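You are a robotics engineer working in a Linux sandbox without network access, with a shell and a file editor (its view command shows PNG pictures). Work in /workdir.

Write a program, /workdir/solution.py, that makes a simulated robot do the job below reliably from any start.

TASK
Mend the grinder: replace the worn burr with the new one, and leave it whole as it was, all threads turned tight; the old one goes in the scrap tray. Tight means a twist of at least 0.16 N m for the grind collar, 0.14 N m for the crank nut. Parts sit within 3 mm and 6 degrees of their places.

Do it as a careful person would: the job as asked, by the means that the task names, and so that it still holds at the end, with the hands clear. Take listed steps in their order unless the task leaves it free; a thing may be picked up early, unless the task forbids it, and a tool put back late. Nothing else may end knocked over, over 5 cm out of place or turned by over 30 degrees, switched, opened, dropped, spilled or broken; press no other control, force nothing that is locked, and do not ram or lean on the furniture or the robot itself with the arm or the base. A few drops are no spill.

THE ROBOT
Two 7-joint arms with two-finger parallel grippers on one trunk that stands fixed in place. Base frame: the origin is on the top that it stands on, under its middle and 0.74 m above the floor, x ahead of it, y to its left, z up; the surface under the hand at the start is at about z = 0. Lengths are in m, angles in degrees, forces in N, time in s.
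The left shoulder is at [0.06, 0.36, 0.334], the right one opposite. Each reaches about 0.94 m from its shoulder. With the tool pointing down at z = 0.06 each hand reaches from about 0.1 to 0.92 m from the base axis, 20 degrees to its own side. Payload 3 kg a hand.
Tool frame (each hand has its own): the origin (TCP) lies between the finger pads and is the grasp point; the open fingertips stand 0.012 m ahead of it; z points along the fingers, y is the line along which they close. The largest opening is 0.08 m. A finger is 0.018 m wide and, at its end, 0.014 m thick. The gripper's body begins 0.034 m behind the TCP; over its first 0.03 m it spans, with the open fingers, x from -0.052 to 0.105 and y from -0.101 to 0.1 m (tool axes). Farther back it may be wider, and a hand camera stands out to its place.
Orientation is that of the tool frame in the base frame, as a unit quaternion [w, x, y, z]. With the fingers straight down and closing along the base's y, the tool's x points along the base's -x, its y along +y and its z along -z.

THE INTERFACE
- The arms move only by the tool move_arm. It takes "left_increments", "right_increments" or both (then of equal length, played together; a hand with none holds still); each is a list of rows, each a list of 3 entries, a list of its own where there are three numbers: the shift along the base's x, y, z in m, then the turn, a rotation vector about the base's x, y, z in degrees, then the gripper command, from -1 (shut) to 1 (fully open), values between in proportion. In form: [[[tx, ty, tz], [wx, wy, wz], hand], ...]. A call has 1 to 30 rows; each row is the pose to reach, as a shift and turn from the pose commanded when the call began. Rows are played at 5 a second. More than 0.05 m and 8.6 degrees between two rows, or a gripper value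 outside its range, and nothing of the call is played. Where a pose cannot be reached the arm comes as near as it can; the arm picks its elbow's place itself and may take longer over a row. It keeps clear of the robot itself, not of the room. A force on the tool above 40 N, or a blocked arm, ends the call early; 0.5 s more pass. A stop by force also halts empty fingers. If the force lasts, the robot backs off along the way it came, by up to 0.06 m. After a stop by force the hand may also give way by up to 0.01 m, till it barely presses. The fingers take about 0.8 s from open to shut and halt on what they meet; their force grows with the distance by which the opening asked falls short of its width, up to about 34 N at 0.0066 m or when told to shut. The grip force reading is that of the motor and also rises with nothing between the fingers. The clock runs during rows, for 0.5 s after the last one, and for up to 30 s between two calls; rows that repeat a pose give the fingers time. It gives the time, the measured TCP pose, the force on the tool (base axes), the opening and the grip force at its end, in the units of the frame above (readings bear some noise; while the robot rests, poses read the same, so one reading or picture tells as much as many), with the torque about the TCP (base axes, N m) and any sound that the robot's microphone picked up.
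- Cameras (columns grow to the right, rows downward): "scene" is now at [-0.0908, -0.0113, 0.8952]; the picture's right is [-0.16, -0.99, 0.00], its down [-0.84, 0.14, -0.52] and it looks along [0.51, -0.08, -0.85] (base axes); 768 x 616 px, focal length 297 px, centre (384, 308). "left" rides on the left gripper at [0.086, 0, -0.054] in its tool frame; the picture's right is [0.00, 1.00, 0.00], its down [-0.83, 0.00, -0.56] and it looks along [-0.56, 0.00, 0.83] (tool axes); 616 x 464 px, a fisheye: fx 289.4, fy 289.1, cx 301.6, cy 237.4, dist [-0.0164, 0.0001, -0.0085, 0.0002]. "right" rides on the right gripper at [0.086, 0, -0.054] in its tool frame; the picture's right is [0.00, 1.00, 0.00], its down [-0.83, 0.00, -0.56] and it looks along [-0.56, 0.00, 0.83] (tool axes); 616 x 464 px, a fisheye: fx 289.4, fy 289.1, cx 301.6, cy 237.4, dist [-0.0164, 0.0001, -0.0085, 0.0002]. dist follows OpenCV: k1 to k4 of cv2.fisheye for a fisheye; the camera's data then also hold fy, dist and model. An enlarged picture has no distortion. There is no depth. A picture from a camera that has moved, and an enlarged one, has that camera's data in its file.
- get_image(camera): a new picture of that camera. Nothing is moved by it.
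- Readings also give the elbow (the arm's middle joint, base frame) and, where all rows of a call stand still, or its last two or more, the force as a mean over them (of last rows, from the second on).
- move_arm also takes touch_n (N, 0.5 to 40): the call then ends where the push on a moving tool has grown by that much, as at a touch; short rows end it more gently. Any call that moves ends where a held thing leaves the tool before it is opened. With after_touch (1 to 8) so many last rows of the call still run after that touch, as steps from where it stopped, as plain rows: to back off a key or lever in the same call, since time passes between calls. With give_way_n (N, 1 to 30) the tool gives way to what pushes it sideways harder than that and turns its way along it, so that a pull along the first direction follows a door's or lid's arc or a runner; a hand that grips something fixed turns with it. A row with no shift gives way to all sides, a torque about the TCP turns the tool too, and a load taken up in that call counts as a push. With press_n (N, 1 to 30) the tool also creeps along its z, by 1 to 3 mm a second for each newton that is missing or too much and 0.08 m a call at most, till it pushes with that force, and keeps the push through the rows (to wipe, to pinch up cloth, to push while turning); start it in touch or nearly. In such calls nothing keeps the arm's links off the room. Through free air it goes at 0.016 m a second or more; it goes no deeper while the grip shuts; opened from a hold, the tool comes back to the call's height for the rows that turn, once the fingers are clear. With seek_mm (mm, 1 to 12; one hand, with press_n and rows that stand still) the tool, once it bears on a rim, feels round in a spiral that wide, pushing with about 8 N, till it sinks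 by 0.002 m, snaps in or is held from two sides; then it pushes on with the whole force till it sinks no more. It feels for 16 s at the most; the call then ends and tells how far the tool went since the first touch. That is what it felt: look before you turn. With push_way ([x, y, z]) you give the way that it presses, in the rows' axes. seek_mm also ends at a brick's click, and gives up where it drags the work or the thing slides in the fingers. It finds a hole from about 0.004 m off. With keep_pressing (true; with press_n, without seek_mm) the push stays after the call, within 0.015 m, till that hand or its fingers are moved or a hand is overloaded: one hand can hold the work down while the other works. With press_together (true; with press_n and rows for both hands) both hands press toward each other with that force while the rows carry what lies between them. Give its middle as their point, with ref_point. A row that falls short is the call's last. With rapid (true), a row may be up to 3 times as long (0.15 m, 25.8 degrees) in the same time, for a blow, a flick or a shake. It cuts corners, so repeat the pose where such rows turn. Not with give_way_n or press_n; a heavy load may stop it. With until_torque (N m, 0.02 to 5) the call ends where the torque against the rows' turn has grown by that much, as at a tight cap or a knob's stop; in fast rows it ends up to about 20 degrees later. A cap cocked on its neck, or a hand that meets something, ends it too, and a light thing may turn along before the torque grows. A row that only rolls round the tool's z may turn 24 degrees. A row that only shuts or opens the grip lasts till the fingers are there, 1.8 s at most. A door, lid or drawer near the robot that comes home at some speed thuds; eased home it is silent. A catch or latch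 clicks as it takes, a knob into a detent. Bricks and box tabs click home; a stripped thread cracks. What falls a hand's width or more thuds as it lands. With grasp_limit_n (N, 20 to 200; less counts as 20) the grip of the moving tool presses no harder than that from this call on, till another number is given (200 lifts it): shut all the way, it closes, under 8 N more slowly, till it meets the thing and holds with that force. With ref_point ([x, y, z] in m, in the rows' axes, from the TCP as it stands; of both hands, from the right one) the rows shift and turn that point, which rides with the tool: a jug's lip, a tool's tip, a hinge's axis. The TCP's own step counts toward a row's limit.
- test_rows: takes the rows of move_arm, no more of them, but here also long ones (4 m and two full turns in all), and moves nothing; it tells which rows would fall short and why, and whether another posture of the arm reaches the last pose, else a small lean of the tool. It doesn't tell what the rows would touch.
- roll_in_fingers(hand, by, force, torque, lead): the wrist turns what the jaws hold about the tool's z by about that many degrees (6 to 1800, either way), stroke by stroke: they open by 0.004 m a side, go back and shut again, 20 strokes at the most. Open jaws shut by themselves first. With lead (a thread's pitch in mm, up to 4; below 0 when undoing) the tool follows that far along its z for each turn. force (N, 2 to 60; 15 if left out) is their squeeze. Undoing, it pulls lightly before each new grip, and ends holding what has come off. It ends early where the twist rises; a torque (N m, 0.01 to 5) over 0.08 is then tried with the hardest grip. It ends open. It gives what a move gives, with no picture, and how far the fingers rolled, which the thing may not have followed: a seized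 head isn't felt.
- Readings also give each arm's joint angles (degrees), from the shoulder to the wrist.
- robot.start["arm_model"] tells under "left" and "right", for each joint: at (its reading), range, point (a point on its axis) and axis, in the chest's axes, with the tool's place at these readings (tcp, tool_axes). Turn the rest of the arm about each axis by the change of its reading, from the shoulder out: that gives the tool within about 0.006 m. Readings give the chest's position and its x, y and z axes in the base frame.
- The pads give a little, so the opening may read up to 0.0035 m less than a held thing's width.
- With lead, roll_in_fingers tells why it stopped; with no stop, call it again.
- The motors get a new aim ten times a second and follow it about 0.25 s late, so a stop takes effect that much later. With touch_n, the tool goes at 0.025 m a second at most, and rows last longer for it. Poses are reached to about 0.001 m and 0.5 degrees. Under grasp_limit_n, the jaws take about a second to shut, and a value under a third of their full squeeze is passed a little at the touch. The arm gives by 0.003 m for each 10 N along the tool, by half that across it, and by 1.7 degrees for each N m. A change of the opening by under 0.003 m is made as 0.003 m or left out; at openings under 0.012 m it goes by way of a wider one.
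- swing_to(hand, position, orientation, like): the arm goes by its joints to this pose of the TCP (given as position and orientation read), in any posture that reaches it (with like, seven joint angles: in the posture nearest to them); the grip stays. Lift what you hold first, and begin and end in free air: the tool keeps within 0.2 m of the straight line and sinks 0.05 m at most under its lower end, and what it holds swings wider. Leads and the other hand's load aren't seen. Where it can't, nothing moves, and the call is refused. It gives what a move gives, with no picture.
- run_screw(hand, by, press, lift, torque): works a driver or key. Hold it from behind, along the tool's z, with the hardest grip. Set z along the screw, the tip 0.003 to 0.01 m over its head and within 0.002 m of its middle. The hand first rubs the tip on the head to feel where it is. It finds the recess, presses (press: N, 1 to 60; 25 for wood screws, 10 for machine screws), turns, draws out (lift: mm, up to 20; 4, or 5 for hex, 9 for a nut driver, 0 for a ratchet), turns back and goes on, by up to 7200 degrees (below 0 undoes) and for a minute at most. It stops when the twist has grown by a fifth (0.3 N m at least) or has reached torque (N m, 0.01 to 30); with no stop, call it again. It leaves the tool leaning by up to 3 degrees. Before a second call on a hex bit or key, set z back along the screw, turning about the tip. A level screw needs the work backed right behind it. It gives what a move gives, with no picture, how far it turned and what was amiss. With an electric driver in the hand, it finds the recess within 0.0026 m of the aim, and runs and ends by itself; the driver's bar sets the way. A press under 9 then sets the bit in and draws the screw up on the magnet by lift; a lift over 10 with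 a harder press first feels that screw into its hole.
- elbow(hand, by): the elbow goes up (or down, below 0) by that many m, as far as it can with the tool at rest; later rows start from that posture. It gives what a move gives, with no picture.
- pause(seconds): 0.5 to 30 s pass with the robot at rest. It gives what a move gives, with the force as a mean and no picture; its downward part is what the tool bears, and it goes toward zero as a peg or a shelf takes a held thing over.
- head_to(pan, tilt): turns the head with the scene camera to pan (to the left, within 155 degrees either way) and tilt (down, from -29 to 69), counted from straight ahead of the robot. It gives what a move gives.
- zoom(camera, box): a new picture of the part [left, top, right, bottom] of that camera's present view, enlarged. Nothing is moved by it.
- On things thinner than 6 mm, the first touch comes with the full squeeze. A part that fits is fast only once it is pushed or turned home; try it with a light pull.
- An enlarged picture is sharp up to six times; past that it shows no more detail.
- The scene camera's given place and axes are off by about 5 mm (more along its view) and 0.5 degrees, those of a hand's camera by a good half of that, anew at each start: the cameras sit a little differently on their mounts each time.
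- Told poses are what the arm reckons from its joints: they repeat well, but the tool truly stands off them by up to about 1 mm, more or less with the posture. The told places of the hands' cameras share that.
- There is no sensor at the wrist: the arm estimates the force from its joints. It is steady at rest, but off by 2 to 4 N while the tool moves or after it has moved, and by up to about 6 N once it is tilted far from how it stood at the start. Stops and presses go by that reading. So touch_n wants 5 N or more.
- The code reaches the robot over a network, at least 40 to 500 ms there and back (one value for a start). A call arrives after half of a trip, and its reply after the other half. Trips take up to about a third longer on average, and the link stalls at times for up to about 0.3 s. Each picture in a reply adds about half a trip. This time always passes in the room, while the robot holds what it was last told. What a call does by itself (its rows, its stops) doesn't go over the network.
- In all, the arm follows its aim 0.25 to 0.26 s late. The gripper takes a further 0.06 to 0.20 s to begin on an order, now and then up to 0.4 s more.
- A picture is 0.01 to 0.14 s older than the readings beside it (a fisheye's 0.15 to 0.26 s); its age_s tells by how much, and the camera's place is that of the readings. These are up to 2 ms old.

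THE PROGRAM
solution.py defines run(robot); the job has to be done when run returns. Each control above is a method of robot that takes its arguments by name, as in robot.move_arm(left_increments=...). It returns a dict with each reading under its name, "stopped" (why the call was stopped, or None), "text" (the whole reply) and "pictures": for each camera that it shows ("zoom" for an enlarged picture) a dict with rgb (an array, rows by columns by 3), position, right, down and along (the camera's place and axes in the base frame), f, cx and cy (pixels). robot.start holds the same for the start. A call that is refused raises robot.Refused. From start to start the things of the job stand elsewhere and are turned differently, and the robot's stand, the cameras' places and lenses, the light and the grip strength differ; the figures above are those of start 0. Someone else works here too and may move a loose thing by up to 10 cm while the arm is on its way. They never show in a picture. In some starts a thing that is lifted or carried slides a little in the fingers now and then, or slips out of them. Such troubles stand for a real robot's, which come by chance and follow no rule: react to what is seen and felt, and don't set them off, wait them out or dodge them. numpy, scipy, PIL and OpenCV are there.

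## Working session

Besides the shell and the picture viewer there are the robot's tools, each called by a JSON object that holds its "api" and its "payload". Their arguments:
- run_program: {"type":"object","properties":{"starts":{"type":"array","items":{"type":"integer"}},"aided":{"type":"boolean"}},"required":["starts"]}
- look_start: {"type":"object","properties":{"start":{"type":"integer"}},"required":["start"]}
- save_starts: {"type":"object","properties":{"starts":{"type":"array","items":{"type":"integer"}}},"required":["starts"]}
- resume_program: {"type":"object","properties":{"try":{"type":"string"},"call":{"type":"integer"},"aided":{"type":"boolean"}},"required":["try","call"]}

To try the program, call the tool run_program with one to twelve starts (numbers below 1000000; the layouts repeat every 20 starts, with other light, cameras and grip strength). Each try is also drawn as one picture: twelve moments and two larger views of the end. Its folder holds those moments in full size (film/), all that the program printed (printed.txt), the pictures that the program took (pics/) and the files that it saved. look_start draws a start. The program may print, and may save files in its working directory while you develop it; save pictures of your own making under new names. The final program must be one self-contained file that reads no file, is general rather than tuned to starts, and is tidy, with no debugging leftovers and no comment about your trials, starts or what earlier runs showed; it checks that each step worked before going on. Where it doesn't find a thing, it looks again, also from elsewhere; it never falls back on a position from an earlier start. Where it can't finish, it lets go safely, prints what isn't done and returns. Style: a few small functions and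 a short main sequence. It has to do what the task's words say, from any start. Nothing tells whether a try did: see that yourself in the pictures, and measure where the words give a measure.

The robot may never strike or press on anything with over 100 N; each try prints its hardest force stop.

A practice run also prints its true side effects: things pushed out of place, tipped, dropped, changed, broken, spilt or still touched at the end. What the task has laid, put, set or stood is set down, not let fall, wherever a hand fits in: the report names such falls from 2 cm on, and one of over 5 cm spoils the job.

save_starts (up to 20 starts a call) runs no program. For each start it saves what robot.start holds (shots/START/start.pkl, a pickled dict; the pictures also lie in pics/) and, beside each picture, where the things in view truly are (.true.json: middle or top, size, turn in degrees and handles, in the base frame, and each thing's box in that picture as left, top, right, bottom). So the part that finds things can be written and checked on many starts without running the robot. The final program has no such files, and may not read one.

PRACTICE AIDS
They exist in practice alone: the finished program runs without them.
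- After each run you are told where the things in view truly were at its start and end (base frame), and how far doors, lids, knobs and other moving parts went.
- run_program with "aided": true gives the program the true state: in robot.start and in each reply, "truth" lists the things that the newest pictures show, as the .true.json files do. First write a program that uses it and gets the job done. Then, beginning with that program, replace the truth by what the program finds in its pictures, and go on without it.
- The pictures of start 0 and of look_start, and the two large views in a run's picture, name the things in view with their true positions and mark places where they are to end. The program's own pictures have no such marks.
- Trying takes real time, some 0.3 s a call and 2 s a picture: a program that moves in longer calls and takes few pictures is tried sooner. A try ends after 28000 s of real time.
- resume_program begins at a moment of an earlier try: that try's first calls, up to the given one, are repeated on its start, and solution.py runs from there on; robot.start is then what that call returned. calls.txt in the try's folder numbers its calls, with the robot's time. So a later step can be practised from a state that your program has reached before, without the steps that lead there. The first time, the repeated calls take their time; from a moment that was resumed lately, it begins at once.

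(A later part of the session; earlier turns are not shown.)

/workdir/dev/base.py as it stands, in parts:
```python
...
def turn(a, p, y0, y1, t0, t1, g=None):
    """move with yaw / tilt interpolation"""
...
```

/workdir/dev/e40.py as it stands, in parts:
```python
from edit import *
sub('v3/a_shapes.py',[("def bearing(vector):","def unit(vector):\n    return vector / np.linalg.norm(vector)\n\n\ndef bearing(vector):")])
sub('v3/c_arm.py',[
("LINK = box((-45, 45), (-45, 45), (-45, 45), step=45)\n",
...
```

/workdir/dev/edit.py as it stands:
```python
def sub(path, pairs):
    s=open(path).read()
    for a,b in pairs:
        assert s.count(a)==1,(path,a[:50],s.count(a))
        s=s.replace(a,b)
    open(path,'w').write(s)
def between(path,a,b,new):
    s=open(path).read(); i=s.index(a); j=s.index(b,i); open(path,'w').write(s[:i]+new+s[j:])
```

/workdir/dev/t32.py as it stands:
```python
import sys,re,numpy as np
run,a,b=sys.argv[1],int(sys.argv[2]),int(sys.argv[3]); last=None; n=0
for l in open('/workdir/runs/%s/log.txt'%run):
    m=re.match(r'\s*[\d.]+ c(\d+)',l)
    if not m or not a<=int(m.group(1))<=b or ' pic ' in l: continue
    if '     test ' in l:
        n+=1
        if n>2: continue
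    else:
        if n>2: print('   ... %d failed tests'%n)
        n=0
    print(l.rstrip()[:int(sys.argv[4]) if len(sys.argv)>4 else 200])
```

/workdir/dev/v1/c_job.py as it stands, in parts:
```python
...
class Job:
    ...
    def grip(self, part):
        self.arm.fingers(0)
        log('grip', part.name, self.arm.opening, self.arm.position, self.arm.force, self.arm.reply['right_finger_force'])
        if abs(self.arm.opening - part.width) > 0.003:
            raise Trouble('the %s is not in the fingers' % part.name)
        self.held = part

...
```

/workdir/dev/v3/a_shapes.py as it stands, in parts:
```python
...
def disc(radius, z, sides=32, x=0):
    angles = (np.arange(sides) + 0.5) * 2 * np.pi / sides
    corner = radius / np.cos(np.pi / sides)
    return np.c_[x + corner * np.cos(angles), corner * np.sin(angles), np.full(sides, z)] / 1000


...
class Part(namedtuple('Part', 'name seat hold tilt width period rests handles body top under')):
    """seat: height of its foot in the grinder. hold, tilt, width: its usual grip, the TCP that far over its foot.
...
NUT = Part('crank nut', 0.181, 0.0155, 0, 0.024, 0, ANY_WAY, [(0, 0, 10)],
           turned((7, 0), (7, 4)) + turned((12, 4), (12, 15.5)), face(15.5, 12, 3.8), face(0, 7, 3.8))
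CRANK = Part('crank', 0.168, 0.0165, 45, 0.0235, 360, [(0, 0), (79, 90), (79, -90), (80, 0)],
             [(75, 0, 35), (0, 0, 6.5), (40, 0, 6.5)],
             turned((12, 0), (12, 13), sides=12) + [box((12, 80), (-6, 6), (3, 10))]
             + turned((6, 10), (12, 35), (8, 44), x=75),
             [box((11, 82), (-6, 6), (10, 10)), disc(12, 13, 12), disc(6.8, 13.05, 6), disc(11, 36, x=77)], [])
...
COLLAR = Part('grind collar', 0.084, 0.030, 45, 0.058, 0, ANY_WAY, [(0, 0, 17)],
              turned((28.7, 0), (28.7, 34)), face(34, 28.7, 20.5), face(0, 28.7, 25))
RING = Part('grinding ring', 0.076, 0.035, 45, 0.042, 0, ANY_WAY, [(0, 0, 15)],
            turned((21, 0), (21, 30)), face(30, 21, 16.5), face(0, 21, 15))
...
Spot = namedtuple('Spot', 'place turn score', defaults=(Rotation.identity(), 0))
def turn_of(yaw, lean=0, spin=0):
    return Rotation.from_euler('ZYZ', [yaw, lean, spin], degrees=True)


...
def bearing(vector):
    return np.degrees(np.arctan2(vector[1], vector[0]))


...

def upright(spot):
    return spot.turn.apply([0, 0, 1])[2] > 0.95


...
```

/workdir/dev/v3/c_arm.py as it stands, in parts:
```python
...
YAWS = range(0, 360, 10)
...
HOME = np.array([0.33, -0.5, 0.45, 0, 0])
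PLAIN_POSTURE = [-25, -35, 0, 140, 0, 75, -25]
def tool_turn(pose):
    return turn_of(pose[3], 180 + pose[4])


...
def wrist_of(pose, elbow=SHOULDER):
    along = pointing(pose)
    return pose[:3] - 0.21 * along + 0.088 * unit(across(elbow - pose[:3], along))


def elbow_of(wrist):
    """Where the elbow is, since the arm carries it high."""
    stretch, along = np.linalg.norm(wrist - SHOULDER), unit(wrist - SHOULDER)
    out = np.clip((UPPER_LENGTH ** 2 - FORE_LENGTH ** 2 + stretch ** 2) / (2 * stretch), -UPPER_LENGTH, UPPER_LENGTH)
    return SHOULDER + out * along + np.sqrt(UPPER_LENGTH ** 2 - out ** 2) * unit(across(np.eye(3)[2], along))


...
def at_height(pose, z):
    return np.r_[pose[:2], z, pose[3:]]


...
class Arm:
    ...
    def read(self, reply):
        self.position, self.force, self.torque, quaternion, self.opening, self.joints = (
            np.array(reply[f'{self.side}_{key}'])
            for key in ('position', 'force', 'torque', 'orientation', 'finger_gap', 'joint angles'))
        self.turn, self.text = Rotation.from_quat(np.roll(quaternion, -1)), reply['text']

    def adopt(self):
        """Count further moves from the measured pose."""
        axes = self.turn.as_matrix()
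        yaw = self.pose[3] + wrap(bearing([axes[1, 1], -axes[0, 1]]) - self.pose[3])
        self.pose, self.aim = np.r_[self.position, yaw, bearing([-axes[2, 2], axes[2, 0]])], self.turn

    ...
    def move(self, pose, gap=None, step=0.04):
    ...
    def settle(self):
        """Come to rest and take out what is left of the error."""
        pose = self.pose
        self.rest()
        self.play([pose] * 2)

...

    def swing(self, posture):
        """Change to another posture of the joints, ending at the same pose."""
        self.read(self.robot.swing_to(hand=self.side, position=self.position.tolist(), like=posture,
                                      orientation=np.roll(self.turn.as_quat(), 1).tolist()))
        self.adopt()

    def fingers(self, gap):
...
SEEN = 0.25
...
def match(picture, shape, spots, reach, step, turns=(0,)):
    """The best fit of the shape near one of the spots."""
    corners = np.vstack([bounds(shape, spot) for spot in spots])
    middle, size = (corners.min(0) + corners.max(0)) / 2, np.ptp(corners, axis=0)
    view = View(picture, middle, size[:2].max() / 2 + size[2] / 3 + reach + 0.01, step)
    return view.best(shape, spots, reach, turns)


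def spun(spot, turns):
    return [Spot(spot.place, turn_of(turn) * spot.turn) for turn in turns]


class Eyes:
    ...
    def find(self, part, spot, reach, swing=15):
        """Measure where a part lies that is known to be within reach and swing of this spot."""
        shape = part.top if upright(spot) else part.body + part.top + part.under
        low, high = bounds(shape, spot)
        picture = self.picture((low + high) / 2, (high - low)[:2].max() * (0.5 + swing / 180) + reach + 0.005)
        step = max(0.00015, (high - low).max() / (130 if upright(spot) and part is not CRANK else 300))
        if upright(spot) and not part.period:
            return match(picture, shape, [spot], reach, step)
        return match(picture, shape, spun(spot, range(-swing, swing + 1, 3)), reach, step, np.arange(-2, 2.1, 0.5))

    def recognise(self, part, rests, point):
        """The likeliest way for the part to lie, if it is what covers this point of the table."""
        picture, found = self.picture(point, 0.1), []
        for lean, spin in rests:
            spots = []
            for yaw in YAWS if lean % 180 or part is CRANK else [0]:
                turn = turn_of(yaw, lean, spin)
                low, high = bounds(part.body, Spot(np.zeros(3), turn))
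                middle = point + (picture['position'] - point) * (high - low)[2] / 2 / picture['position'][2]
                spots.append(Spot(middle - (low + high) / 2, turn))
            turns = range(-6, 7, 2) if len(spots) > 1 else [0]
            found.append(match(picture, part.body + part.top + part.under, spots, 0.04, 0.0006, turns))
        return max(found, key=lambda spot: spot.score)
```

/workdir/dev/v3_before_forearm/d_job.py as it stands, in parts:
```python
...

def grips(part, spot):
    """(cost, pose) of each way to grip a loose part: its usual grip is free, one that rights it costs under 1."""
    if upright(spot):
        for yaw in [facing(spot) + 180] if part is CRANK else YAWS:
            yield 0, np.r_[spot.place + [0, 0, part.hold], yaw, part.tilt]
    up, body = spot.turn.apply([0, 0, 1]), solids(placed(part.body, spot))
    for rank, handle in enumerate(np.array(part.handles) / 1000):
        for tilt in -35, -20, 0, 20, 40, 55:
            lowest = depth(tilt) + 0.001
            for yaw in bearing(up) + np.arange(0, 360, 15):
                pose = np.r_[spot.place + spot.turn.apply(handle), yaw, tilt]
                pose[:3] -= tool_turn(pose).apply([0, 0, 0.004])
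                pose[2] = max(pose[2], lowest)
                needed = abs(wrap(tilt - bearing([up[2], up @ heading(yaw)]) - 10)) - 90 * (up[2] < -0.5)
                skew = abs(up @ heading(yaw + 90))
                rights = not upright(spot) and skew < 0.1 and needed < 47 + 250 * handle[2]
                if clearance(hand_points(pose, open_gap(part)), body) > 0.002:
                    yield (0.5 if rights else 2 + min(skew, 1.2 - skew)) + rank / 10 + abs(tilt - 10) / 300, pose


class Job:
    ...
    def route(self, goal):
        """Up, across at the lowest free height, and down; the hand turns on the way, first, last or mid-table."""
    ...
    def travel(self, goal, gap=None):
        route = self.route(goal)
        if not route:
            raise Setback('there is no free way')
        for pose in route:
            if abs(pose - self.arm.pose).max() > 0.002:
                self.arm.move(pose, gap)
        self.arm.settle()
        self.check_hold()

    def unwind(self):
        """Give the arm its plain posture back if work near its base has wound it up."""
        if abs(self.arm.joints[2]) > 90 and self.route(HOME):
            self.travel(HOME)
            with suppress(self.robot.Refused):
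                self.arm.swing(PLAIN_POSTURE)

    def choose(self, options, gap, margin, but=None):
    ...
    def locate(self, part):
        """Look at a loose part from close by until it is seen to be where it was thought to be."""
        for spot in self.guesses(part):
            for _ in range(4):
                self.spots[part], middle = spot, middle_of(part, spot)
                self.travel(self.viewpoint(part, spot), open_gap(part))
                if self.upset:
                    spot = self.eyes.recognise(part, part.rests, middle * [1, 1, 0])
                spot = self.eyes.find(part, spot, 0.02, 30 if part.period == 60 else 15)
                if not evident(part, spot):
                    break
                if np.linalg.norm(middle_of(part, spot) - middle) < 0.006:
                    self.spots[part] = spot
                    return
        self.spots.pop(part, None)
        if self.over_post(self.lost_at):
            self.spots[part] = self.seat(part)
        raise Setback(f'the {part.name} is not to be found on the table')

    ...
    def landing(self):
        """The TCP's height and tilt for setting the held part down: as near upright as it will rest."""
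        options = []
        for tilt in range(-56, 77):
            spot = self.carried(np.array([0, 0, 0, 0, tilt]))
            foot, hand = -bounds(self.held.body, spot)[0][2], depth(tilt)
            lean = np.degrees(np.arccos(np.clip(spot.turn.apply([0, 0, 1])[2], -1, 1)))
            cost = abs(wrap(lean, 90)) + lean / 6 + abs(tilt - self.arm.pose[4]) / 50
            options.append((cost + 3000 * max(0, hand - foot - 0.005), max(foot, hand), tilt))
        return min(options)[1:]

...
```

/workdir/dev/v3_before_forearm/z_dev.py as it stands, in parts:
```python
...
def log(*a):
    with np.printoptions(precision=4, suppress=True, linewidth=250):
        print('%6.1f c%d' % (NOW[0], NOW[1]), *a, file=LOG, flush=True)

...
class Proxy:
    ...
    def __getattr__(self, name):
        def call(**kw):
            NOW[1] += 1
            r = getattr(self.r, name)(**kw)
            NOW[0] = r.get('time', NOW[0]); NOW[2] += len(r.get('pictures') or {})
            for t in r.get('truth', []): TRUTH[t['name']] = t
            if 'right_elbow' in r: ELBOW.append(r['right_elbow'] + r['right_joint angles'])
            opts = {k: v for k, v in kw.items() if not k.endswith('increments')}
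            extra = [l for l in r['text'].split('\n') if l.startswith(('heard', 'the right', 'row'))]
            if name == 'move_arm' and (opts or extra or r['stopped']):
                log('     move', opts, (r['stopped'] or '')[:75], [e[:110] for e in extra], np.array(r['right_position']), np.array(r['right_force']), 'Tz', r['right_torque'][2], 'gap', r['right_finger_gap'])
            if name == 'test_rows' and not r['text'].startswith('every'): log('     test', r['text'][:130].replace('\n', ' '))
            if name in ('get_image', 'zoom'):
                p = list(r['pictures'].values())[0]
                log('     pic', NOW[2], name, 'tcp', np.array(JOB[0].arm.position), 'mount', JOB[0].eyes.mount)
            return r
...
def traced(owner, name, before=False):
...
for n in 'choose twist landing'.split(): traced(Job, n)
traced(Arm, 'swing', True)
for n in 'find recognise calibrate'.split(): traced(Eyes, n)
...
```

```bash
cd /workdir/dev; cat > e41.py <<'EOF'
from edit import *
sub('v3/a_shapes.py',[
("CRANK = Part(","NUT_STEM = [disc(7.2, 15.5)]  # the rim that only a nut on its head shows from above\nCRANK = Part("),
('''def upright(spot):
    return spot.turn.apply([0, 0, 1])[2] > 0.95
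''','''def axis_of(spot):
    return spot.turn.apply([0, 0, 1])


def upright(spot):
    return axis_of(spot)[2] > 0.95
'''),
])
sub('v3/c_arm.py',[
('''        self.position, self.force, self.torque, quaternion, self.opening, self.joints = (
            np.array(reply[f'{self.side}_{key}'])
            for key in ('position', 'force', 'torque', 'orientation', 'finger_gap', 'joint angles'))
''','''        self.position, self.force, self.torque, quaternion, self.opening, self.joints, self.elbow = (
            np.array(reply[f'{self.side}_{key}'])
            for key in ('position', 'force', 'torque', 'orientation', 'finger_gap', 'joint angles', 'elbow'))
'''),
('''    def swing(self, posture):
        """Change to another posture of the joints, ending at the same pose."""
        self.read(self.robot.swing_to(hand=self.side, position=self.position.tolist(), like=posture,
                                      orientation=np.roll(self.turn.as_quat(), 1).tolist()))
        self.adopt()
''','''    def raise_elbow(self):
        if self.elbow[2] < elbow_of(wrist_of(self.pose))[2] - 0.03:
            with suppress(self.robot.Refused):
                self.read(self.robot.elbow(hand=self.side, by=0.25))
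                self.adopt()

    def swing_home(self):
        self.read(self.robot.swing_to(hand=self.side, position=HOME[:3].tolist(), like=PLAIN_POSTURE,
                                      orientation=np.roll(tool_turn(HOME).as_quat(), 1).tolist()))
        self.pose = HOME
        self.adopt()
'''),
('''        if upright(spot) and not part.period:
            return match(picture, shape, [spot], reach, step)
        return match(picture, shape, spun(spot, range(-swing, swing + 1, 3)), reach, step, np.arange(-2, 2.1, 0.5))

    def recognise(self, part, rests, point):
''','''        if part.period or not upright(spot):
            return match(picture, shape, spun(spot, range(-swing, swing + 1, 3)), reach, step, np.arange(-2, 2.1, 0.5))
        spot = match(picture, shape, [spot], reach, step)
        if part is NUT and match(picture, NUT_STEM, [spot], 0.001, step).score > SEEN:
            return Spot(spot.place + [0, 0, NUT.hold], turn_of(0, 180), spot.score)
        return spot

    def recognise(self, part, rests, point, yaws=YAWS):
'''),
("for yaw in YAWS if lean % 180 or part is CRANK else [0]:","for yaw in yaws if lean % 180 or part is CRANK else [0]:"),
])
sub('v3/d_job.py',[
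("    up, body = spot.turn.apply([0, 0, 1]), solids","    up, body = axis_of(spot), solids"),
("np.clip(spot.turn.apply([0, 0, 1])[2], -1, 1)","np.clip(axis_of(spot)[2], -1, 1)"),
('''def grips(part, spot):''','''def likely_yaws(part, spot):
    """A ring or collar on its side looks the same either way round, so it is taken to point as it did before."""
    if part in (RING, COLLAR) and abs(axis_of(spot)[2]) < 0.5:
        return bearing(axis_of(spot)) + np.arange(-80, 91, 10)
    return YAWS


def grips(part, spot):'''),
("part.rests, middle * [1, 1, 0])","part.rests, middle * [1, 1, 0], likely_yaws(part, spot))"),
('''                self.arm.move(pose, gap)
        self.arm.settle()
''','''                self.arm.move(pose, gap)
                self.arm.raise_elbow()
        self.arm.settle()
'''),
('''        """Give the arm its plain posture back if work near its base has wound it up."""
        if abs(self.arm.joints[2]) > 90 and self.route(HOME):
            self.travel(HOME)
            with suppress(self.robot.Refused):
                self.arm.swing(PLAIN_POSTURE)
''','''        """Give the arm its plain posture back, high over the table, if its shoulder or its wrist has wound up."""
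        arm = self.arm
        if abs(arm.joints[[2, 4]]).max() > 110 or not self.route(HOME):
            for pose in filter(self.route, (HOME, np.r_[0.38, -0.25, 0.45, arm.pose[3:]], at_height(arm.pose, 0.35))):
                self.travel(pose)
                with suppress(self.robot.Refused):
                    return arm.swing_home()
'''),
])
sub('v3/z_dev.py',[("traced(Arm, 'swing', True)","traced(Arm, 'swing_home', True)"),
("            if name == 'test_rows' and","            if name == 'elbow': log('     elbow', r['right_elbow'], r['right_joint angles'], r['stopped'] or '')\n            if name == 'test_rows' and")])
EOF
python e41.py; grep -n "recognise" v3/*.py; (time python t27.py) 2>&1 | cut -c1-170
```

```text
v3/c_arm.py:257:    def recognise(self, part, rests, point, yaws=YAWS):
v3/d_job.py:211:            found = [self.eyes.recognise(part, part.rests if self.upset else part.rests[:1], point)
v3/d_job.py:239:                    spot = self.eyes.recognise(part, part.rests, middle * [1, 1, 0], likely_yaws(part, spot))
v3/z_dev.py:75:            if name in ('find', 'recognise'): keep(name, part, a, out)
v3/z_dev.py:77:            log('  ', name, args, '->', show(out), '[%.1fs]' % (_time.process_time() - t0), 'TRUE %s' % [t['centre'], t['yaw'], t['tilt'], t['foot_top_z']] if t and name in ('find', 'recognise') else '')
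v3/z_dev.py:85:for n in 'find recognise calibrate'.split(): traced(Eyes, n)
v3/z_flip.py:24:            job.eyes.recognise(part, part.rests, place)
0 ['U(88,0,45)', 'U(88,150,45)', 'U(88,0,45)', 'U(88,30,45)']
1 ['U(88,39,45)', 'U(88,20,45)', 'U(88,40,45)', 'U(88,50,45)']
2 ['U(88,-50,45)', 'U(88,80,45)', 'U(88,10,45)', 'r(82,60,0)U(88,80,45)']
3 ['U(88,30,45)', 'U(88,20,45)', 'U(88,0,45)', 'U(88,110,45)']
4 ['U(88,59,45)', 'U(88,50,45)', 'U(88,30,45)', 'U(88,60,45)']
5 ['U(88,-50,45)', 'U(88,59,45)', 'U(88,60,45)', 'U(88,0,45)']
6 ['U(88,60,45)', 'U(88,70,45)', 'U(88,50,45)', 'U(88,99,45)']
7 ['U(88,100,45)', 'U(88,80,45)', 'U(88,70,45)', 'U(88,110,45)']
8 ['U(88,100,45)', 'U(88,80,45)', 'U(88,120,45)', 'r(82,0,0)U(88,70,45)']
9 ['U(88,60,45)', 'U(88,50,45)', 'U(88,50,45)', 'U(88,160,45)']
10 ['U(88,30,45)', 'U(88,70,45)', 'r(94,180,0)U(88,99,45)', 'U(88,70,45)']
11 ['U(88,40,45)', 'U(88,60,45)', 'U(88,59,45)', 'U(88,70,45)']
12 ['U(88,80,45)', 'U(88,110,45)', 'U(88,80,45)', 'r(82,60,0)U(88,80,45)']
13 ['r(81,45,20)U(88,80,45)', 'U(88,-50,45)', 'r(82,30,0)U(88,79,45)', 'U(88,-70,45)']
14 ['U(88,20,45)', 'U(88,70,45)', 'U(88,70,45)', 'U(88,90,45)']
15 ['U(88,80,45)', 'U(88,70,45)', 'U(88,70,45)', 'U(88,50,45)']
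16 ['r(82,165,0)U(88,90,45)', 'U(88,30,45)', 'r(82,-30,0)U(88,90,45)', 'U(88,70,45)']
17 ['U(88,80,45)', 'U(88,90,45)', 'U(88,70,45)', 'U(88,69,45)']
18 ['U(88,-40,45)', 'U(88,-40,45)', 'U(88,-29,45)', 'U(88,-29,45)']
19 ['U(88,70,45)', 'U(88,90,45)', 'U(88,100,45)', 'U(88,60,45)']

real	0m32.317s
user	0m31.253s
sys	0m0.172s
```

```bash
cd /workdir/dev; python - <<'EOF'
from edit import *
sub('v3/d_job.py',[('''                self.arm.move(pose, gap)
                self.arm.raise_elbow()
''','''                self.arm.raise_elbow()
                self.arm.move(pose, gap)
''')])
EOF
sh build.sh z_dev.py; (time python t19.py 6) 2>&1 | cut -c1-200; python -m pyflakes ../solution.py 2>&1 | head
```

```text
crank nut {'r.G.U': 6, 'G.G.U': 5, 'X': 1}
crank {'r.G.U': 10, 'G.U': 2}
hopper cover {'r.G.U': 6, 'G.G.U': 3, 'r.G.G.U': 3}
hopper {'X': 1, 'r.r.U': 1, 'r.G.U': 4, 'r.U': 2, 'r.r.G.U': 1, 'r.G.G.U': 1, 'G.U': 1, 'G.G.U': 1}
grind collar {'G.G.U': 5, 'r.G.U': 6, 'r.G.G.U': 1}
grinding ring {'G.G.U': 3, 'r.G.U': 8, 'r.G.G.U': 1}
worn burr {'r.G.U': 7, 'X': 1, 'r.U': 1, 'G.U': 3}
time [3.95 6.2  7.9 ] tests [ 16.   42.5 171. ]
0 hopper 63 [-176. -172.] [ 194. -272.] X 3.4 171
0 worn burr 94 [123.  22.] [493. -78.] X 0.8 3
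5 crank nut 180 [  67. -100.] [ 437. -200.] X 0.7 3

real	3m26.536s
user	6m29.583s
sys	0m0.284s
python3.13: No module named pyflakes
```

{"api": "run_program", "payload": {"starts": [81,82,83,84,85,86,87,88,90,92,93,96], "aided": true}}

```text
start 81: the program ran to its end; ended at 911 s after 580 calls; force stops 0; side effects: none; picture: runs/028_start81/film.png
truly, at the start (base frame, m): new burr middle [0.223, -0.244, 0.052], turned 174.0 degrees; hopper cover middle [0.37, 0.0, 0.155], turned -90.0 degrees; grinder crank middle [0.37, -0.038, 0.188], turned -90.0 degrees; grind collar middle [0.37, 0.0, 0.101], turned -90.0 degrees; copper hopper middle [0.37, 0.0, 0.131], turned -90.0 degrees; crank nut middle [0.37, 0.0, 0.189], turned -90.0 degrees; mill scrap top [0.441, 0.25, 0.004], turned -62.0 degrees; leaflet middle [0.609, -0.261, 0.133], turned -90.0 degrees
truly, at the end (base frame, m): new burr middle [0.37, 0.0, 0.128], turned -151.0 degrees; hopper cover middle [0.37, 0.0, 0.155], turned -91.0 degrees; grinder crank middle [0.37, -0.038, 0.188], turned -91.0 degrees; grind collar middle [0.37, 0.0, 0.101], turned -23.0 degrees; copper hopper middle [0.37, 0.0, 0.131], turned -121.0 degrees; crank nut middle [0.37, 0.0, 0.189], turned 36.0 degrees; worn burr middle [0.442, 0.252, 0.056], turned -12.0 degrees; mill scrap top [0.441, 0.25, 0.004], turned -62.0 degrees; scrap tray middle [0.441, 0.25, 0.018], turned -62.0 degrees; leaflet middle [0.609, -0.261, 0.133], turned -90.0 degrees
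The grinder is mended.

start 82: the program ran to its end; ended at 1152 s after 571 calls; force stops 0; side effects: none; picture: runs/028_start82/film.png
truly, at the start (base frame, m): new burr middle [0.392, -0.12, 0.052], turned 82.0 degrees; hopper cover middle [0.37, 0.0, 0.155], turned -90.0 degrees; grinder crank middle [0.37, -0.038, 0.188], turned -90.0 degrees; grind collar middle [0.37, 0.0, 0.101], turned -90.0 degrees; copper hopper middle [0.37, 0.0, 0.131], turned -90.0 degrees; crank nut middle [0.37, 0.0, 0.189], turned -90.0 degrees; mill scrap top [0.527, 0.251, 0.004], turned -78.0 degrees; leaflet middle [0.641, -0.284, 0.133], turned -96.0 degrees; scrap tray middle [0.527, 0.251, 0.018], turned -78.0 degrees
truly, at the end (base frame, m): new burr middle [0.37, 0.0, 0.128], turned -150.0 degrees; hopper cover middle [0.37, 0.0, 0.155], turned -89.0 degrees; grinder crank middle [0.37, -0.038, 0.188], turned -91.0 degrees; grind collar middle [0.37, 0.0, 0.101], turned -20.0 degrees; copper hopper middle [0.37, 0.0, 0.131], turned -82.0 degrees; crank nut middle [0.37, 0.0, 0.189], turned -179.0 degrees; worn burr middle [0.528, 0.254, 0.056], turned -20.0 degrees; mill scrap top [0.527, 0.251, 0.004], turned -78.0 degrees
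The grinder is mended.

start 83: the program ran to its end; ended at 1089 s after 572 calls; force stops 0; side effects: none; picture: runs/028_start83/film.png
truly, at the start (base frame, m): new burr middle [0.293, -0.278, 0.052], turned 117.0 degrees; hopper cover middle [0.32, -0.1, 0.155], turned -90.0 degrees; grinder crank middle [0.32, -0.138, 0.188], turned -90.0 degrees; grind collar middle [0.32, -0.1, 0.101], turned -90.0 degrees; copper hopper middle [0.32, -0.1, 0.131], turned -90.0 degrees; crank nut middle [0.32, -0.1, 0.189], turned -90.0 degrees; mill scrap top [0.402, 0.139, 0.004], turned -93.0 degrees; leaflet middle [0.511, -0.448, 0.133], turned -103.0 degrees; scrap tray middle [0.402, 0.139, 0.018], turned -93.0 degrees
truly, at the end (base frame, m): new burr middle [0.32, -0.1, 0.128], turned 149.0 degrees; hopper cover middle [0.32, -0.1, 0.155], turned -92.0 degrees; grinder crank middle [0.32, -0.138, 0.188], turned -91.0 degrees; grind collar middle [0.32, -0.1, 0.101], turned 1.0 degrees; copper hopper middle [0.32, -0.1, 0.131], turned -96.0 degrees; crank nut middle [0.32, -0.1, 0.189], turned 27.0 degrees; worn burr middle [0.401, 0.139, 0.056], turned -19.0 degrees; mill scrap top [0.402, 0.139, 0.004], turned -93.0 degrees; scrap tray middle [0.402, 0.139, 0.018], turned -93.0 degrees
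The grinder is mended.

start 84: the program ran to its end; ended at 984 s after 597 calls; force stops 0; side effects: none; picture: runs/028_start84/film.png
truly, at the start (base frame, m): new burr middle [0.411, -0.182, 0.052], turned 151.0 degrees; hopper cover middle [0.37, 0.05, 0.155], turned -90.0 degrees; grinder crank middle [0.37, 0.012, 0.188], turned -90.0 degrees; grind collar middle [0.37, 0.05, 0.101], turned -90.0 degrees; copper hopper middle [0.37, 0.05, 0.131], turned -90.0 degrees; crank nut middle [0.37, 0.05, 0.189], turned -90.0 degrees; worn burr middle [0.37, 0.05, 0.128], turned -90.0 degrees; mill scrap top [0.314, 0.265, 0.004], turned -90.0 degrees; leaflet middle [0.609, -0.265, 0.133], turned -98.0 degrees
truly, at the end (base frame, m): new burr middle [0.37, 0.05, 0.128], turned 150.0 degrees; hopper cover middle [0.37, 0.05, 0.155], turned -110.0 degrees; grinder crank middle [0.371, 0.012, 0.188], turned -89.0 degrees; grind collar middle [0.37, 0.05, 0.101], turned 90.0 degrees; copper hopper middle [0.37, 0.05, 0.131], turned -26.0 degrees; crank nut middle [0.37, 0.05, 0.189], turned -80.0 degrees; worn burr middle [0.314, 0.264, 0.056], turned 173.0 degrees; mill scrap top [0.314, 0.265, 0.004], turned -90.0 degrees; scrap tray middle [0.314, 0.265, 0.018], turned -90.0 degrees
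The grinder is mended.

start 85: the program ran to its end; ended at 1016 s after 671 calls; force stops 0; side effects: none; picture: runs/028_start85/film.png
truly, at the start (base frame, m): new burr middle [0.406, -0.209, 0.052], turned 168.0 degrees; hopper cover middle [0.37, -0.1, 0.155], turned -90.0 degrees; grinder crank middle [0.37, -0.138, 0.188], turned -90.0 degrees; grind collar middle [0.37, -0.1, 0.101], turned -90.0 degrees; copper hopper middle [0.37, -0.1, 0.131], turned -90.0 degrees; crank nut middle [0.37, -0.1, 0.189], turned -90.0 degrees; mill scrap top [0.448, 0.117, 0.004], turned -80.0 degrees; leaflet middle [0.651, -0.429, 0.133], turned -94.0 degrees; scrap tray middle [0.448, 0.117, 0.018], turned -80.0 degrees
truly, at the end (base frame, m): new burr middle [0.37, -0.1, 0.128], turned -30.0 degrees; hopper cover middle [0.37, -0.1, 0.155], turned -89.0 degrees; grinder crank middle [0.37, -0.138, 0.188], turned -91.0 degrees; grind collar middle [0.37, -0.1, 0.101], turned -1.0 degrees; copper hopper middle [0.37, -0.1, 0.131], turned -114.0 degrees; crank nut middle [0.37, -0.1, 0.189], turned 140.0 degrees; worn burr middle [0.45, 0.119, 0.056], turned -60.0 degrees; mill scrap top [0.448, 0.117, 0.004], turned -80.0 degrees; scrap tray middle [0.448, 0.117, 0.018], turned -80.0 degrees
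<the hopper cover does not go in> <anded pose is now the measured one> The grinder is mended.

start 86: the program ran to its end; ended at 1094 s after 592 calls; force stops 0; side effects: none; picture: runs/028_start86/film.png
truly, at the start (base frame, m): new burr middle [0.117, -0.19, 0.052], turned -101.0 degrees; hopper cover middle [0.32, -0.05, 0.155], turned -90.0 degrees; grinder crank middle [0.32, -0.088, 0.188], turned -90.0 degrees; grind collar middle [0.32, -0.05, 0.101], turned -90.0 degrees; copper hopper middle [0.32, -0.05, 0.131], turned -90.0 degrees; crank nut middle [0.32, -0.05, 0.189], turned -90.0 degrees; mill scrap top [0.365, 0.181, 0.004], turned -118.0 degrees; leaflet middle [0.535, -0.283, 0.133], turned -99.0 degrees
truly, at the end (base frame, m): hopper cover middle [0.321, -0.05, 0.155], turned -26.0 degrees; grinder crank middle [0.32, -0.088, 0.188], turned -90.0 degrees; grind collar middle [0.32, -0.05, 0.101], turned -114.0 degrees; copper hopper middle [0.32, -0.05, 0.131], turned -93.0 degrees; crank nut middle [0.32, -0.05, 0.189], turned 64.0 degrees; worn burr middle [0.366, 0.181, 0.056], turned 170.0 degrees; mill scrap top [0.365, 0.181, 0.004], turned -118.0 degrees; leaflet middle [0.535, -0.283, 0.133], turned -99.0 degrees; scrap tray middle [0.365, 0.181, 0.018], turned -118.0 degrees
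<anded pose is now the measured one> The grinder is mended.

start 87: the program ran to its end; ended at 846 s after 560 calls; force stops 0; side effects: none; picture: runs/028_start87/film.png
truly, at the start (base frame, m): new burr middle [0.275, 0.019, 0.052], turned -39.0 degrees; hopper cover middle [0.32, -0.05, 0.155], turned -90.0 degrees; grinder crank middle [0.32, -0.088, 0.188], turned -90.0 degrees; grind collar middle [0.32, -0.05, 0.101], turned -90.0 degrees; copper hopper middle [0.32, -0.05, 0.131], turned -90.0 degrees; crank nut middle [0.32, -0.05, 0.189], turned -90.0 degrees; worn burr middle [0.32, -0.05, 0.128], turned -90.0 degrees; mill scrap top [0.355, 0.25, 0.004], turned -88.0 degrees; leaflet middle [0.496, -0.336, 0.133], turned -82.0 degrees; scrap tray middle [0.355, 0.25, 0.018], turned -88.0 degrees
truly, at the end (base frame, m): new burr middle [0.32, -0.05, 0.128], turned -30.0 degrees; hopper cover middle [0.32, -0.05, 0.155], turned -87.0 degrees; grinder crank middle [0.32, -0.088, 0.188], turned -90.0 degrees; grind collar middle [0.32, -0.05, 0.101], turned -16.0 degrees; copper hopper middle [0.32, -0.05, 0.131], turned -82.0 degrees; crank nut middle [0.32, -0.05, 0.189], turned 59.0 degrees; worn burr middle [0.354, 0.252, 0.056], turned 161.0 degrees; mill scrap top [0.355, 0.25, 0.004], turned -88.0 degrees; leaflet middle [0.496, -0.336, 0.133], turned -82.0 degrees
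The grinder is mended.

start 88: the program ran to its end; ended at 1010 s after 595 calls; force stops 0; side effects: none; picture: runs/028_start88/film.png
truly, at the start (base frame, m): new burr middle [0.282, -0.133, 0.052], turned -174.0 degrees; hopper cover middle [0.42, -0.1, 0.155], turned -90.0 degrees; grinder crank middle [0.42, -0.138, 0.188], turned -90.0 degrees; grind collar middle [0.42, -0.1, 0.101], turned -90.0 degrees; copper hopper middle [0.42, -0.1, 0.131], turned -90.0 degrees; crank nut middle [0.42, -0.1, 0.189], turned -90.0 degrees; mill scrap top [0.543, 0.21, 0.004], turned -90.0 degrees; leaflet middle [0.632, -0.412, 0.133], turned -79.0 degrees
truly, at the end (base frame, m): new burr middle [0.42, -0.1, 0.128], turned 151.0 degrees; hopper cover middle [0.42, -0.1, 0.155], turned -91.0 degrees; grinder crank middle [0.421, -0.138, 0.188], turned -90.0 degrees; grind collar middle [0.42, -0.1, 0.101], turned -70.0 degrees; copper hopper middle [0.42, -0.1, 0.131], turned -93.0 degrees; crank nut middle [0.42, -0.1, 0.189], turned 39.0 degrees; worn burr middle [0.542, 0.211, 0.056], turned -21.0 degrees; mill scrap top [0.543, 0.21, 0.004], turned -90.0 degrees
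< collar is not between the fingers> The grinder is mended.

start 90: the program ran to its end; ended at 918 s after 611 calls; force stops 0; side effects: none; picture: runs/028_start90/film.png
truly, at the start (base frame, m): new burr middle [0.359, 0.065, 0.052], turned -89.0 degrees; hopper cover middle [0.27, 0.05, 0.155], turned -90.0 degrees; grinder crank middle [0.27, 0.012, 0.188], turned -90.0 degrees; grind collar middle [0.27, 0.05, 0.101], turned -90.0 degrees; copper hopper middle [0.27, 0.05, 0.131], turned -90.0 degrees; crank nut middle [0.27, 0.05, 0.189], turned -90.0 degrees; mill scrap top [0.371, 0.292, 0.004], turned -78.0 degrees; leaflet middle [0.505, -0.241, 0.133], turned -76.0 degrees
truly, at the end (base frame, m): new burr middle [0.27, 0.05, 0.128], turned -29.0 degrees; hopper cover middle [0.27, 0.05, 0.155], turned -83.0 degrees; grinder crank middle [0.271, 0.012, 0.188], turned -90.0 degrees; grind collar middle [0.27, 0.05, 0.101], turned -18.0 degrees; copper hopper middle [0.27, 0.05, 0.131], turned -78.0 degrees; crank nut middle [0.27, 0.05, 0.189], turned 43.0 degrees; worn burr middle [0.372, 0.293, 0.056], turned 159.0 degrees; mill scrap top [0.371, 0.292, 0.004], turned -78.0 degrees; scrap tray middle [0.371, 0.292, 0.018], turned -78.0 degrees
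The grinder is mended.

start 92: the program ran to its end; ended at 731 s after 727 calls; force stops 0; side effects: none; picture: runs/028_start92/film.png
truly, at the start (base frame, m): new burr middle [0.28, -0.087, 0.052], turned -126.0 degrees; hopper cover middle [0.42, -0.05, 0.155], turned -90.0 degrees; grinder crank middle [0.42, -0.088, 0.188], turned -90.0 degrees; grind collar middle [0.42, -0.05, 0.101], turned -90.0 degrees; copper hopper middle [0.42, -0.05, 0.131], turned -90.0 degrees; crank nut middle [0.42, -0.05, 0.189], turned -90.0 degrees; mill scrap top [0.368, 0.233, 0.004], turned -82.0 degrees; leaflet middle [0.6, -0.373, 0.133], turned -99.0 degrees
truly, at the end (base frame, m): 
<the crank nut does not come off> <anded pose is now the measured one> <ut is not to be found on the table> <ut is not to be found on the table> <ut is not to be found on the table> <ut is not to be found on the table> <ut is not to be found on the table> <ut is not to be found on the table> Not done: take off the crank nut, take off the crank, take o

start 93: the program ran to its end; ended at 1127 s after 624 calls; force stops 0; side effects: none; picture: runs/028_start93/film.png
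truly, at the start (base frame, m): new burr middle [0.301, -0.226, 0.052], turned 144.0 degrees; hopper cover middle [0.32, -0.1, 0.155], turned -90.0 degrees; grinder crank middle [0.32, -0.138, 0.188], turned -90.0 degrees; grind collar middle [0.32, -0.1, 0.101], turned -90.0 degrees; copper hopper middle [0.32, -0.1, 0.131], turned -90.0 degrees; crank nut middle [0.32, -0.1, 0.189], turned -90.0 degrees; mill scrap top [0.45, 0.061, 0.004], turned -102.0 degrees; leaflet middle [0.501, -0.396, 0.133], turned -96.0 degrees
truly, at the end (base frame, m): new burr middle [0.32, -0.1, 0.128], turned -150.0 degrees; hopper cover middle [0.32, -0.1, 0.155], turned -91.0 degrees; grinder crank middle [0.321, -0.138, 0.188], turned -90.0 degrees; grind collar middle [0.32, -0.1, 0.101], turned -11.0 degrees; copper hopper middle [0.32, -0.1, 0.131], turned -75.0 degrees; crank nut middle [0.32, -0.1, 0.189], turned 63.0 degrees; worn burr middle [0.451, 0.062, 0.056], turned -85.0 degrees; mill scrap top [0.45, 0.061, 0.004], turned -102.0 degrees; scrap tray middle [0.45, 0.061, 0.018], turned -102.0 degrees; leaflet middle [0.501, -0.396, 0.133], turned -96.0 degrees
The grinder is mended.

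start 96: the program ran to its end; ended at 579 s after 472 calls; force stops 0; side effects: none; picture: runs/028_start96/film.png
truly, at the start (base frame, m): new burr middle [0.339, -0.052, 0.052], turned -130.0 degrees; hopper cover middle [0.27, 0.0, 0.155], turned -90.0 degrees; grinder crank middle [0.27, -0.038, 0.188], turned -90.0 degrees; grind collar middle [0.27, 0.0, 0.101], turned -90.0 degrees; copper hopper middle [0.27, 0.0, 0.131], turned -90.0 degrees; crank nut middle [0.27, 0.0, 0.189], turned -90.0 degrees; mill scrap top [0.199, 0.232, 0.004], turned -111.0 degrees; leaflet middle [0.422, -0.331, 0.133], turned -87.0 degrees
truly, at the end (base frame, m): new burr middle [0.395, -0.093, 0.012], turned -127.0 degrees; grinding ring middle [0.501, 0.227, 0.015], turned -27.0 degrees; hopper cover middle [0.501, 0.106, 0.01], turned -114.0 degrees; grinder crank middle [0.472, -0.03, 0.021], turned -99.0 degrees; grind collar middle [0.168, -0.576, 0.017], turned -170.0 degrees; copper hopper middle [0.359, 0.227, 0.021], turned 163.0 degrees; crank nut middle [0.406, 0.13, 0.008], turned -83.0 degrees; worn burr middle [0.2, 0.232, 0.056], turned -169.0 degrees; mill scrap top [0.199, 0.232, 0.004], turned -111.0 degrees; leaflet middle [0.422, -0.331, 0.133], turned -87.0 degrees
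<anded pose is now the measured one> <the hand cannot get there> <the hand cannot get there> <the hand cannot get there> <the hand cannot get there> <the hand cannot get there> <the hand cannot get there> <the hand cannot get there> Not done: fit the new burr, fit the grinding ring, fit the g
```

```bash
cd /workdir
cd dev; for s in 92 96 85 86 88; do echo "=== $s"; grep -n '!!' ../runs/028_start$s/log.txt | cut -c1-220 | head -8; done; grep -c swing_home ../runs/028_*/log.txt | tr '\n' ' '; grep -c ' elbow \[' ../runs/028_*/log.txt | sed 's/.*://' | tr '\n' ' '
```

```text
=== 92
38: 174.7 c105 !! unscrew crank nut the crank nut does not come off [ 0.42   -0.0501  0.2022] [-20.   0.]
39: 174.7 c105 !! remove crank nut the crank nut does not come off [ 0.42   -0.0501  0.2022] [-20.   0.]
46: 184.4 c113 !! park  stopped in row 4 (right hand): the held thing left the tool; the commanded pose is now the measured one [ 0.4846 -0.0197  0.2232] [7.9107 0.3586]
47: 184.4 c113 !! free_hand  stopped in row 4 (right hand): the held thing left the tool; the commanded pose is now the measured one [ 0.4846 -0.0197  0.2232] [7.9107 0.3586]
114: 269.6 c215 !! locate crank nut the crank nut is not to be found on the table [ 0.1996 -0.5998  0.3703] [-40.  20.]
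115: 269.6 c215 !! remove crank nut the crank nut is not to be found on the table [ 0.1996 -0.5998  0.3703] [-40.  20.]
182: 360.6 c316 !! locate crank nut the crank nut is not to be found on the table [ 0.1992 -0.6004  0.3699] [-40.  20.]
183: 360.6 c316 !! remove crank nut the crank nut is not to be found on the table [ 0.1992 -0.6004  0.3699] [-40.  20.]
=== 96
169: 490.7 c364 !! mount new burr stopped in row 2 (right hand): the held thing left the tool; the commanded pose is now the measured one [ 0.3397 -0.0524  0.1443] [164.8259  -0.2272]
191: 509.9 c391 !! choose 0.036 0.012 the hand cannot get there [ 0.4125 -0.0579  0.1844] [60. 45.]
192: 509.9 c391 !! grasp new burr the hand cannot get there [ 0.4125 -0.0579  0.1844] [60. 45.]
193: 509.9 c391 !! mount new burr the hand cannot get there [ 0.4125 -0.0579  0.1844] [60. 45.]
205: 519.9 c404 !! choose 0.036 0.012 the hand cannot get there [ 0.4135 -0.0553  0.1841] [60. 45.]
206: 519.9 c404 !! grasp new burr the hand cannot get there [ 0.4135 -0.0553  0.1841] [60. 45.]
207: 519.9 c404 !! mount new burr the hand cannot get there [ 0.4135 -0.0553  0.1841] [60. 45.]
219: 530.0 c417 !! choose 0.036 0.012 the hand cannot get there [ 0.4131 -0.0555  0.1843] [60. 45.]
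=== 85
187: 753.4 c478 !! insert hopper cover the hopper cover does not go in [ 0.3702 -0.0997  0.1707] [91.6207  0.    ]
188: 753.4 c478 !! mount hopper cover the hopper cover does not go in [ 0.3702 -0.0997  0.1707] [91.6207  0.    ]
220: 819.9 c545 !! mount crank stopped in row 2 (right hand): the held thing left the tool; the commanded pose is now the measured one [ 0.3093 -0.3814  0.0665] [15.0472 44.9543]
=== 86
61: 208.6 c128 !! choose 0.044 0.025 stopped in row 4 (right hand): the held thing left the tool; the commanded pose is now the measured one [ 0.3206 -0.0498  0.3511] [210.1286  -0.0595]
62: 208.6 c128 !! park  stopped in row 4 (right hand): the held thing left the tool; the commanded pose is now the measured one [ 0.3206 -0.0498  0.3511] [210.1286  -0.0595]
63: 208.6 c128 !! remove crank nut stopped in row 4 (right hand): the held thing left the tool; the commanded pose is now the measured one [ 0.3206 -0.0498  0.3511] [210.1286  -0.0595]
=== 88
143: 617.3 c373 !! grasp grind collar the grind collar is not between the fingers [0.2387 0.0566 0.0289] [70. 45.]
144: 617.3 c373 !! mount grind collar the grind collar is not between the fingers [0.2387 0.0566 0.0289] [70. 45.]
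../runs/028_start81/log.txt:1 ../runs/028_start82/log.txt:1 ../runs/028_start83/log.txt:1 ../runs/028_start84/log.txt:1 ../runs/028_start85/log.txt:1 ../runs/028_start86/log.txt:0 ../runs/028_start87/log.txt:1 ../runs/028_start88/log.txt:1 ../runs/028_start90/log.txt:1 ../runs/028_start92/log.txt:6 ../runs/028_start93/log.txt:1 ../runs/028_start96/log.txt:1 1 2 1 2 2 2 1 1 1 10 2 1 
```

```bash
cd /workdir/dev; python t32.py 028_start92 1 130 210 | head -70
```

```text
   9.6 c6    read_scene  -> (0.846 Spot([423.8 -39.1   0. ] ypr[0. 0. 0.] 0.80) Spot([371.4 245.2   0. ] ypr[98.  0.  0.] 0.62) Spot([ 610.6 -362.7    0. ] ypr[-8.  0.  0.] 0.43)) [2.4s]
  50.7 c46    calibrate [0.4222, -0.0511, 0.181] -> [0.4201, -0.05, 0.181] [0.2s]
  58.9 c52    find crank Spot([420.1 -50.  168. ] ypr[0. 0. 0.] 0.00) 0.003 180 -> Spot([420.4 -49.8 168. ] ypr[-90.   0.   0.] 0.49) [0.8s] TRUE [[0.42, -0.088, 0.188], -90.0, 3, [0.164, 0.213]]
  58.9 c52 >> locate new burr
  58.9 c54    choose 0.08 0.02 -> [0.4, -0.05, 0.37, 80.0, 20.0] [0.1s]
  66.0 c61    strays [[254.0, -80.0], [281.0, -76.0]]
  66.0 c63    recognise new burr [0.2812, -0.0763, 0.0] -> Spot([282.1 -87.4   0. ] ypr[0. 0. 0.] 0.45) [0.1s] TRUE [[0.28, -0.087, 0.052], -126.0, 0, [0.0, 0.104]]
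  66.0 c65    recognise new burr [0.254, -0.0797, 0.0] -> Spot([281.7 -87.3   0. ] ypr[0. 0. 0.] 0.42) [0.1s] TRUE [[0.28, -0.087, 0.052], -126.0, 0, [0.0, 0.104]]
  66.0 c67    choose 0.036 0.012 -> [0.2821, -0.0874, 0.149, 100.0, 45.0] [0.0s]
  74.9 c74    find new burr Spot([282.1 -87.4   0. ] ypr[0. 0. 0.] 0.45) 0.02 30 -> Spot([280.2 -87.2   0. ] ypr[-7.  0.  0.] 0.46) [0.4s] TRUE [[0.28, -0.087, 0.052], -126.0, 0, [0.0, 0.104]]
  74.9 c74 >> remove crank nut
  74.9 c74 >> grasp crank nut
  84.2 c80      move {'touch_n': 10}  [] [ 0.4194 -0.0496  0.1954] [-0.8 -0.5  2.1] Tz -0.01 gap 0.044
  85.8 c81 >> unscrew crank nut
 174.7 c105 !! unscrew crank nut the crank nut does not come off [ 0.42   -0.0501  0.2022] [-20.   0.]
 174.7 c105 !! remove crank nut the crank nut does not come off [ 0.42   -0.0501  0.2022] [-20.   0.]
 174.7 c105 >> free_hand
 177.4 c106 >> unscrew crank nut
 181.0 c109 >> park
 181.0 c109    landing  -> (0.0155 0) [0.0s]
 181.0 c111    choose 0.044 0.025 -> [0.5962, 0.0324, 0.0155, 56.2, 0.0] [1.1s]
 184.4 c113      move {} stopped in row 4 (right hand): the held thing left the tool; the commanded  ['heard: thud'] [ 0.4846 -0.0197  0.2232] [-1.9 -2.5  1.1] Tz 0.1 gap 0.0154
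 184.4 c113 !! park  stopped in row 4 (right hand): the held thing left the tool; the commanded pose is now the measured one [ 0.4846 -0.0197  0.2232] [7.9107 0.3586]
 184.4 c113 !! free_hand  stopped in row 4 (right hand): the held thing left the tool; the commanded pose is now the measured one [ 0.4846 -0.0197  0.2232] [7.9107 0.3586]
 184.4 c113 >> free_hand
 188.3 c115 >> remove crank nut
 188.3 c115 >> locate crank nut
 188.3 c117    choose 0.08 0.02 -> [0.5, 0.0, 0.37, 40.0, 20.0] [0.1s]
 194.6 c123    strays []
 194.6 c125    recognise crank nut [0.3677, 0.2343, 0.0] -> Spot([428.4 190.   12. ] ypr[-170.5   90.  -174. ] 0.16) [0.2s] TRUE [[0.759, -0.16, 0.02], -134.0, 47, [0.004, 0.036]]
 194.6 c127    choose 0.08 0.02 -> [0.5, 0.0, 0.37, 40.0, 20.0] [0.1s]
```

```bash
cd /workdir/dev; grep -n -B6 -A2 'swing_home' ../runs/028_start81/log.txt | cut -c1-220; echo; grep 'TRUE' ../runs/028_start92/log.txt | sed 's/.*TRUE//' | uniq -c | tail -5; python t32.py 028_start96 352 392 200
```

```text
47- 155.9 c114      test right hand would fall short: row 6, 7, 8 (row 6: joint 2, 7 at its end (1 is at the shoulder); short by 0.002 m and 105.0 degrees;
48- 155.9 c115      test right hand would fall short: row 6, 7, 8, 9 (row 6: joint 1, 7 at its end (1 is at the shoulder); short by 0.001 m and 48.0 degree
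49- 155.9 c116      test right hand would fall short: row 5, 6, 7 (row 5: joint 2, 7 at its end (1 is at the shoulder); short by 0.041 m and 98.0 degrees; 
50- 155.9 c117      test right hand would fall short: row 5, 6, 7, 8 (row 5: joint 1, 7 at its end (1 is at the shoulder); short by 0.001 m and 49.0 degree
51- 155.9 c118      test right hand would fall short: row 6, 7, 8 (row 6: joint 2, 7 at its end (1 is at the shoulder); short by 0.002 m and 105.0 degrees;
52- 155.9 c119      test right hand would fall short: row 6, 7, 8, 9 (row 6: joint 1, 7 at its end (1 is at the shoulder); short by 0.001 m and 48.0 degree
53: 165.1 c125 >> swing_home 
54- 169.8 c127    choose 0.044 0.025 -> [0.239, 0.1297, 0.0155, 89.9173, 0.0] [1.4s] 
55- 184.0 c134      move {'touch_n': 6} stopped in row 13 (right hand): the force on the tool changed by as much as [] [0.2392 0.1308 0.0141] [-2.2 -0.3  1.7] Tz 0.21 gap 0.024

      1  [[0.42, -0.088, 0.188], -90.0, 3, [0.164, 0.213]]
      3  [[0.28, -0.087, 0.052], -126.0, 0, [0.0, 0.104]]
     30  [[0.759, -0.16, 0.02], -134.0, 47, [0.004, 0.036]]
 475.9 c353    find new burr Spot([339.2 -52.   -0. ] ypr[-10.   0.   0.] 0.46) 0.02 30 -> Spot([339.3 -52.2  -0. ] ypr[-9.  0.  0.] 0.51) [0.4s] TRUE [[0.339, -0.052, 0.052], -130.0, 0, [0.0, 0.104]]
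 475.9 c353 >> grasp new burr
 475.9 c355    choose 0.036 0.012 -> [0.3393, -0.0522, 0.094, 165.0, 0.0] [0.5s]
 488.1 c362      move {'touch_n': 10}  [] [ 0.3392 -0.0516  0.0938] [2.  0.  0.6] Tz 0.1 gap 0.0356
 490.7 c364      move {} stopped in row 2 (right hand): the held thing left the tool; the commanded  [] [ 0.3397 -0.0524  0.1443] [ 1.2  0.7 -1.1] Tz -0.13 gap 0.0
 490.7 c364 !! mount new burr stopped in row 2 (right hand): the held thing left the tool; the commanded pose is now the measured one [ 0.3397 -0.0524  0.1443] [164.8259  -0.2272]
 490.7 c364 >> free_hand
 494.7 c366 >> mount new burr
 494.7 c366 >> locate new burr
 494.7 c368    choose 0.08 0.02 -> [0.35, -0.05, 0.37, 80.0, 20.0] [0.1s]
 502.0 c375    strays [[385.0, -80.0]]
 502.0 c377    recognise new burr [0.3846, -0.0795, 0.0] -> Spot([353.5 -63.3  14.4] ypr[142.  94. -38.] 0.46) [0.4s] TRUE [[0.395, -0.093, 0.012], -127.0, 92, [-0.003, 0.026]]
 502.0 c379    recognise new burr [0.1995, 0.2318, 0.0] -> Spot([218.8 146.4  14.4] ypr[-122.   94.   58.] 0.35) [0.4s] TRUE [[0.395, -0.093, 0.012], -127.0, 92, [-0.003, 0.026]]
 502.0 c381    choose 0.036 0.012 -> [0.4123, -0.058, 0.184, 60.0, 45.0] [0.0s]
 509.9 c388    recognise new burr [0.3923, -0.0926, 0.0] -> Spot([353.4 -62.1  14.4] ypr[146.  94. -34.] 0.49) [0.4s] TRUE [[0.395, -0.093, 0.012], -127.0, 92, [-0.003, 0.026]]
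 509.9 c390    find new burr Spot([353.4 -62.1  14.4] ypr[146.  94. -34.] 0.49) 0.02 30 -> Spot([354.  -61.8  14.4] ypr[143.  94. -37.] 0.55) [0.5s] TRUE [[0.395, -0.093, 0.012], -127.0, 92, [-0.003, 
 509.9 c390 >> grasp new burr
 509.9 c391 !! choose 0.036 0.012 the hand cannot get there [ 0.4125 -0.0579  0.1844] [60. 45.]
 509.9 c391 !! grasp new burr the hand cannot get there [ 0.4125 -0.0579  0.1844] [60. 45.]
 509.9 c391 !! mount new burr the hand cannot get there [ 0.4125 -0.0579  0.1844] [60. 45.]
 509.9 c391 >> free_hand
```

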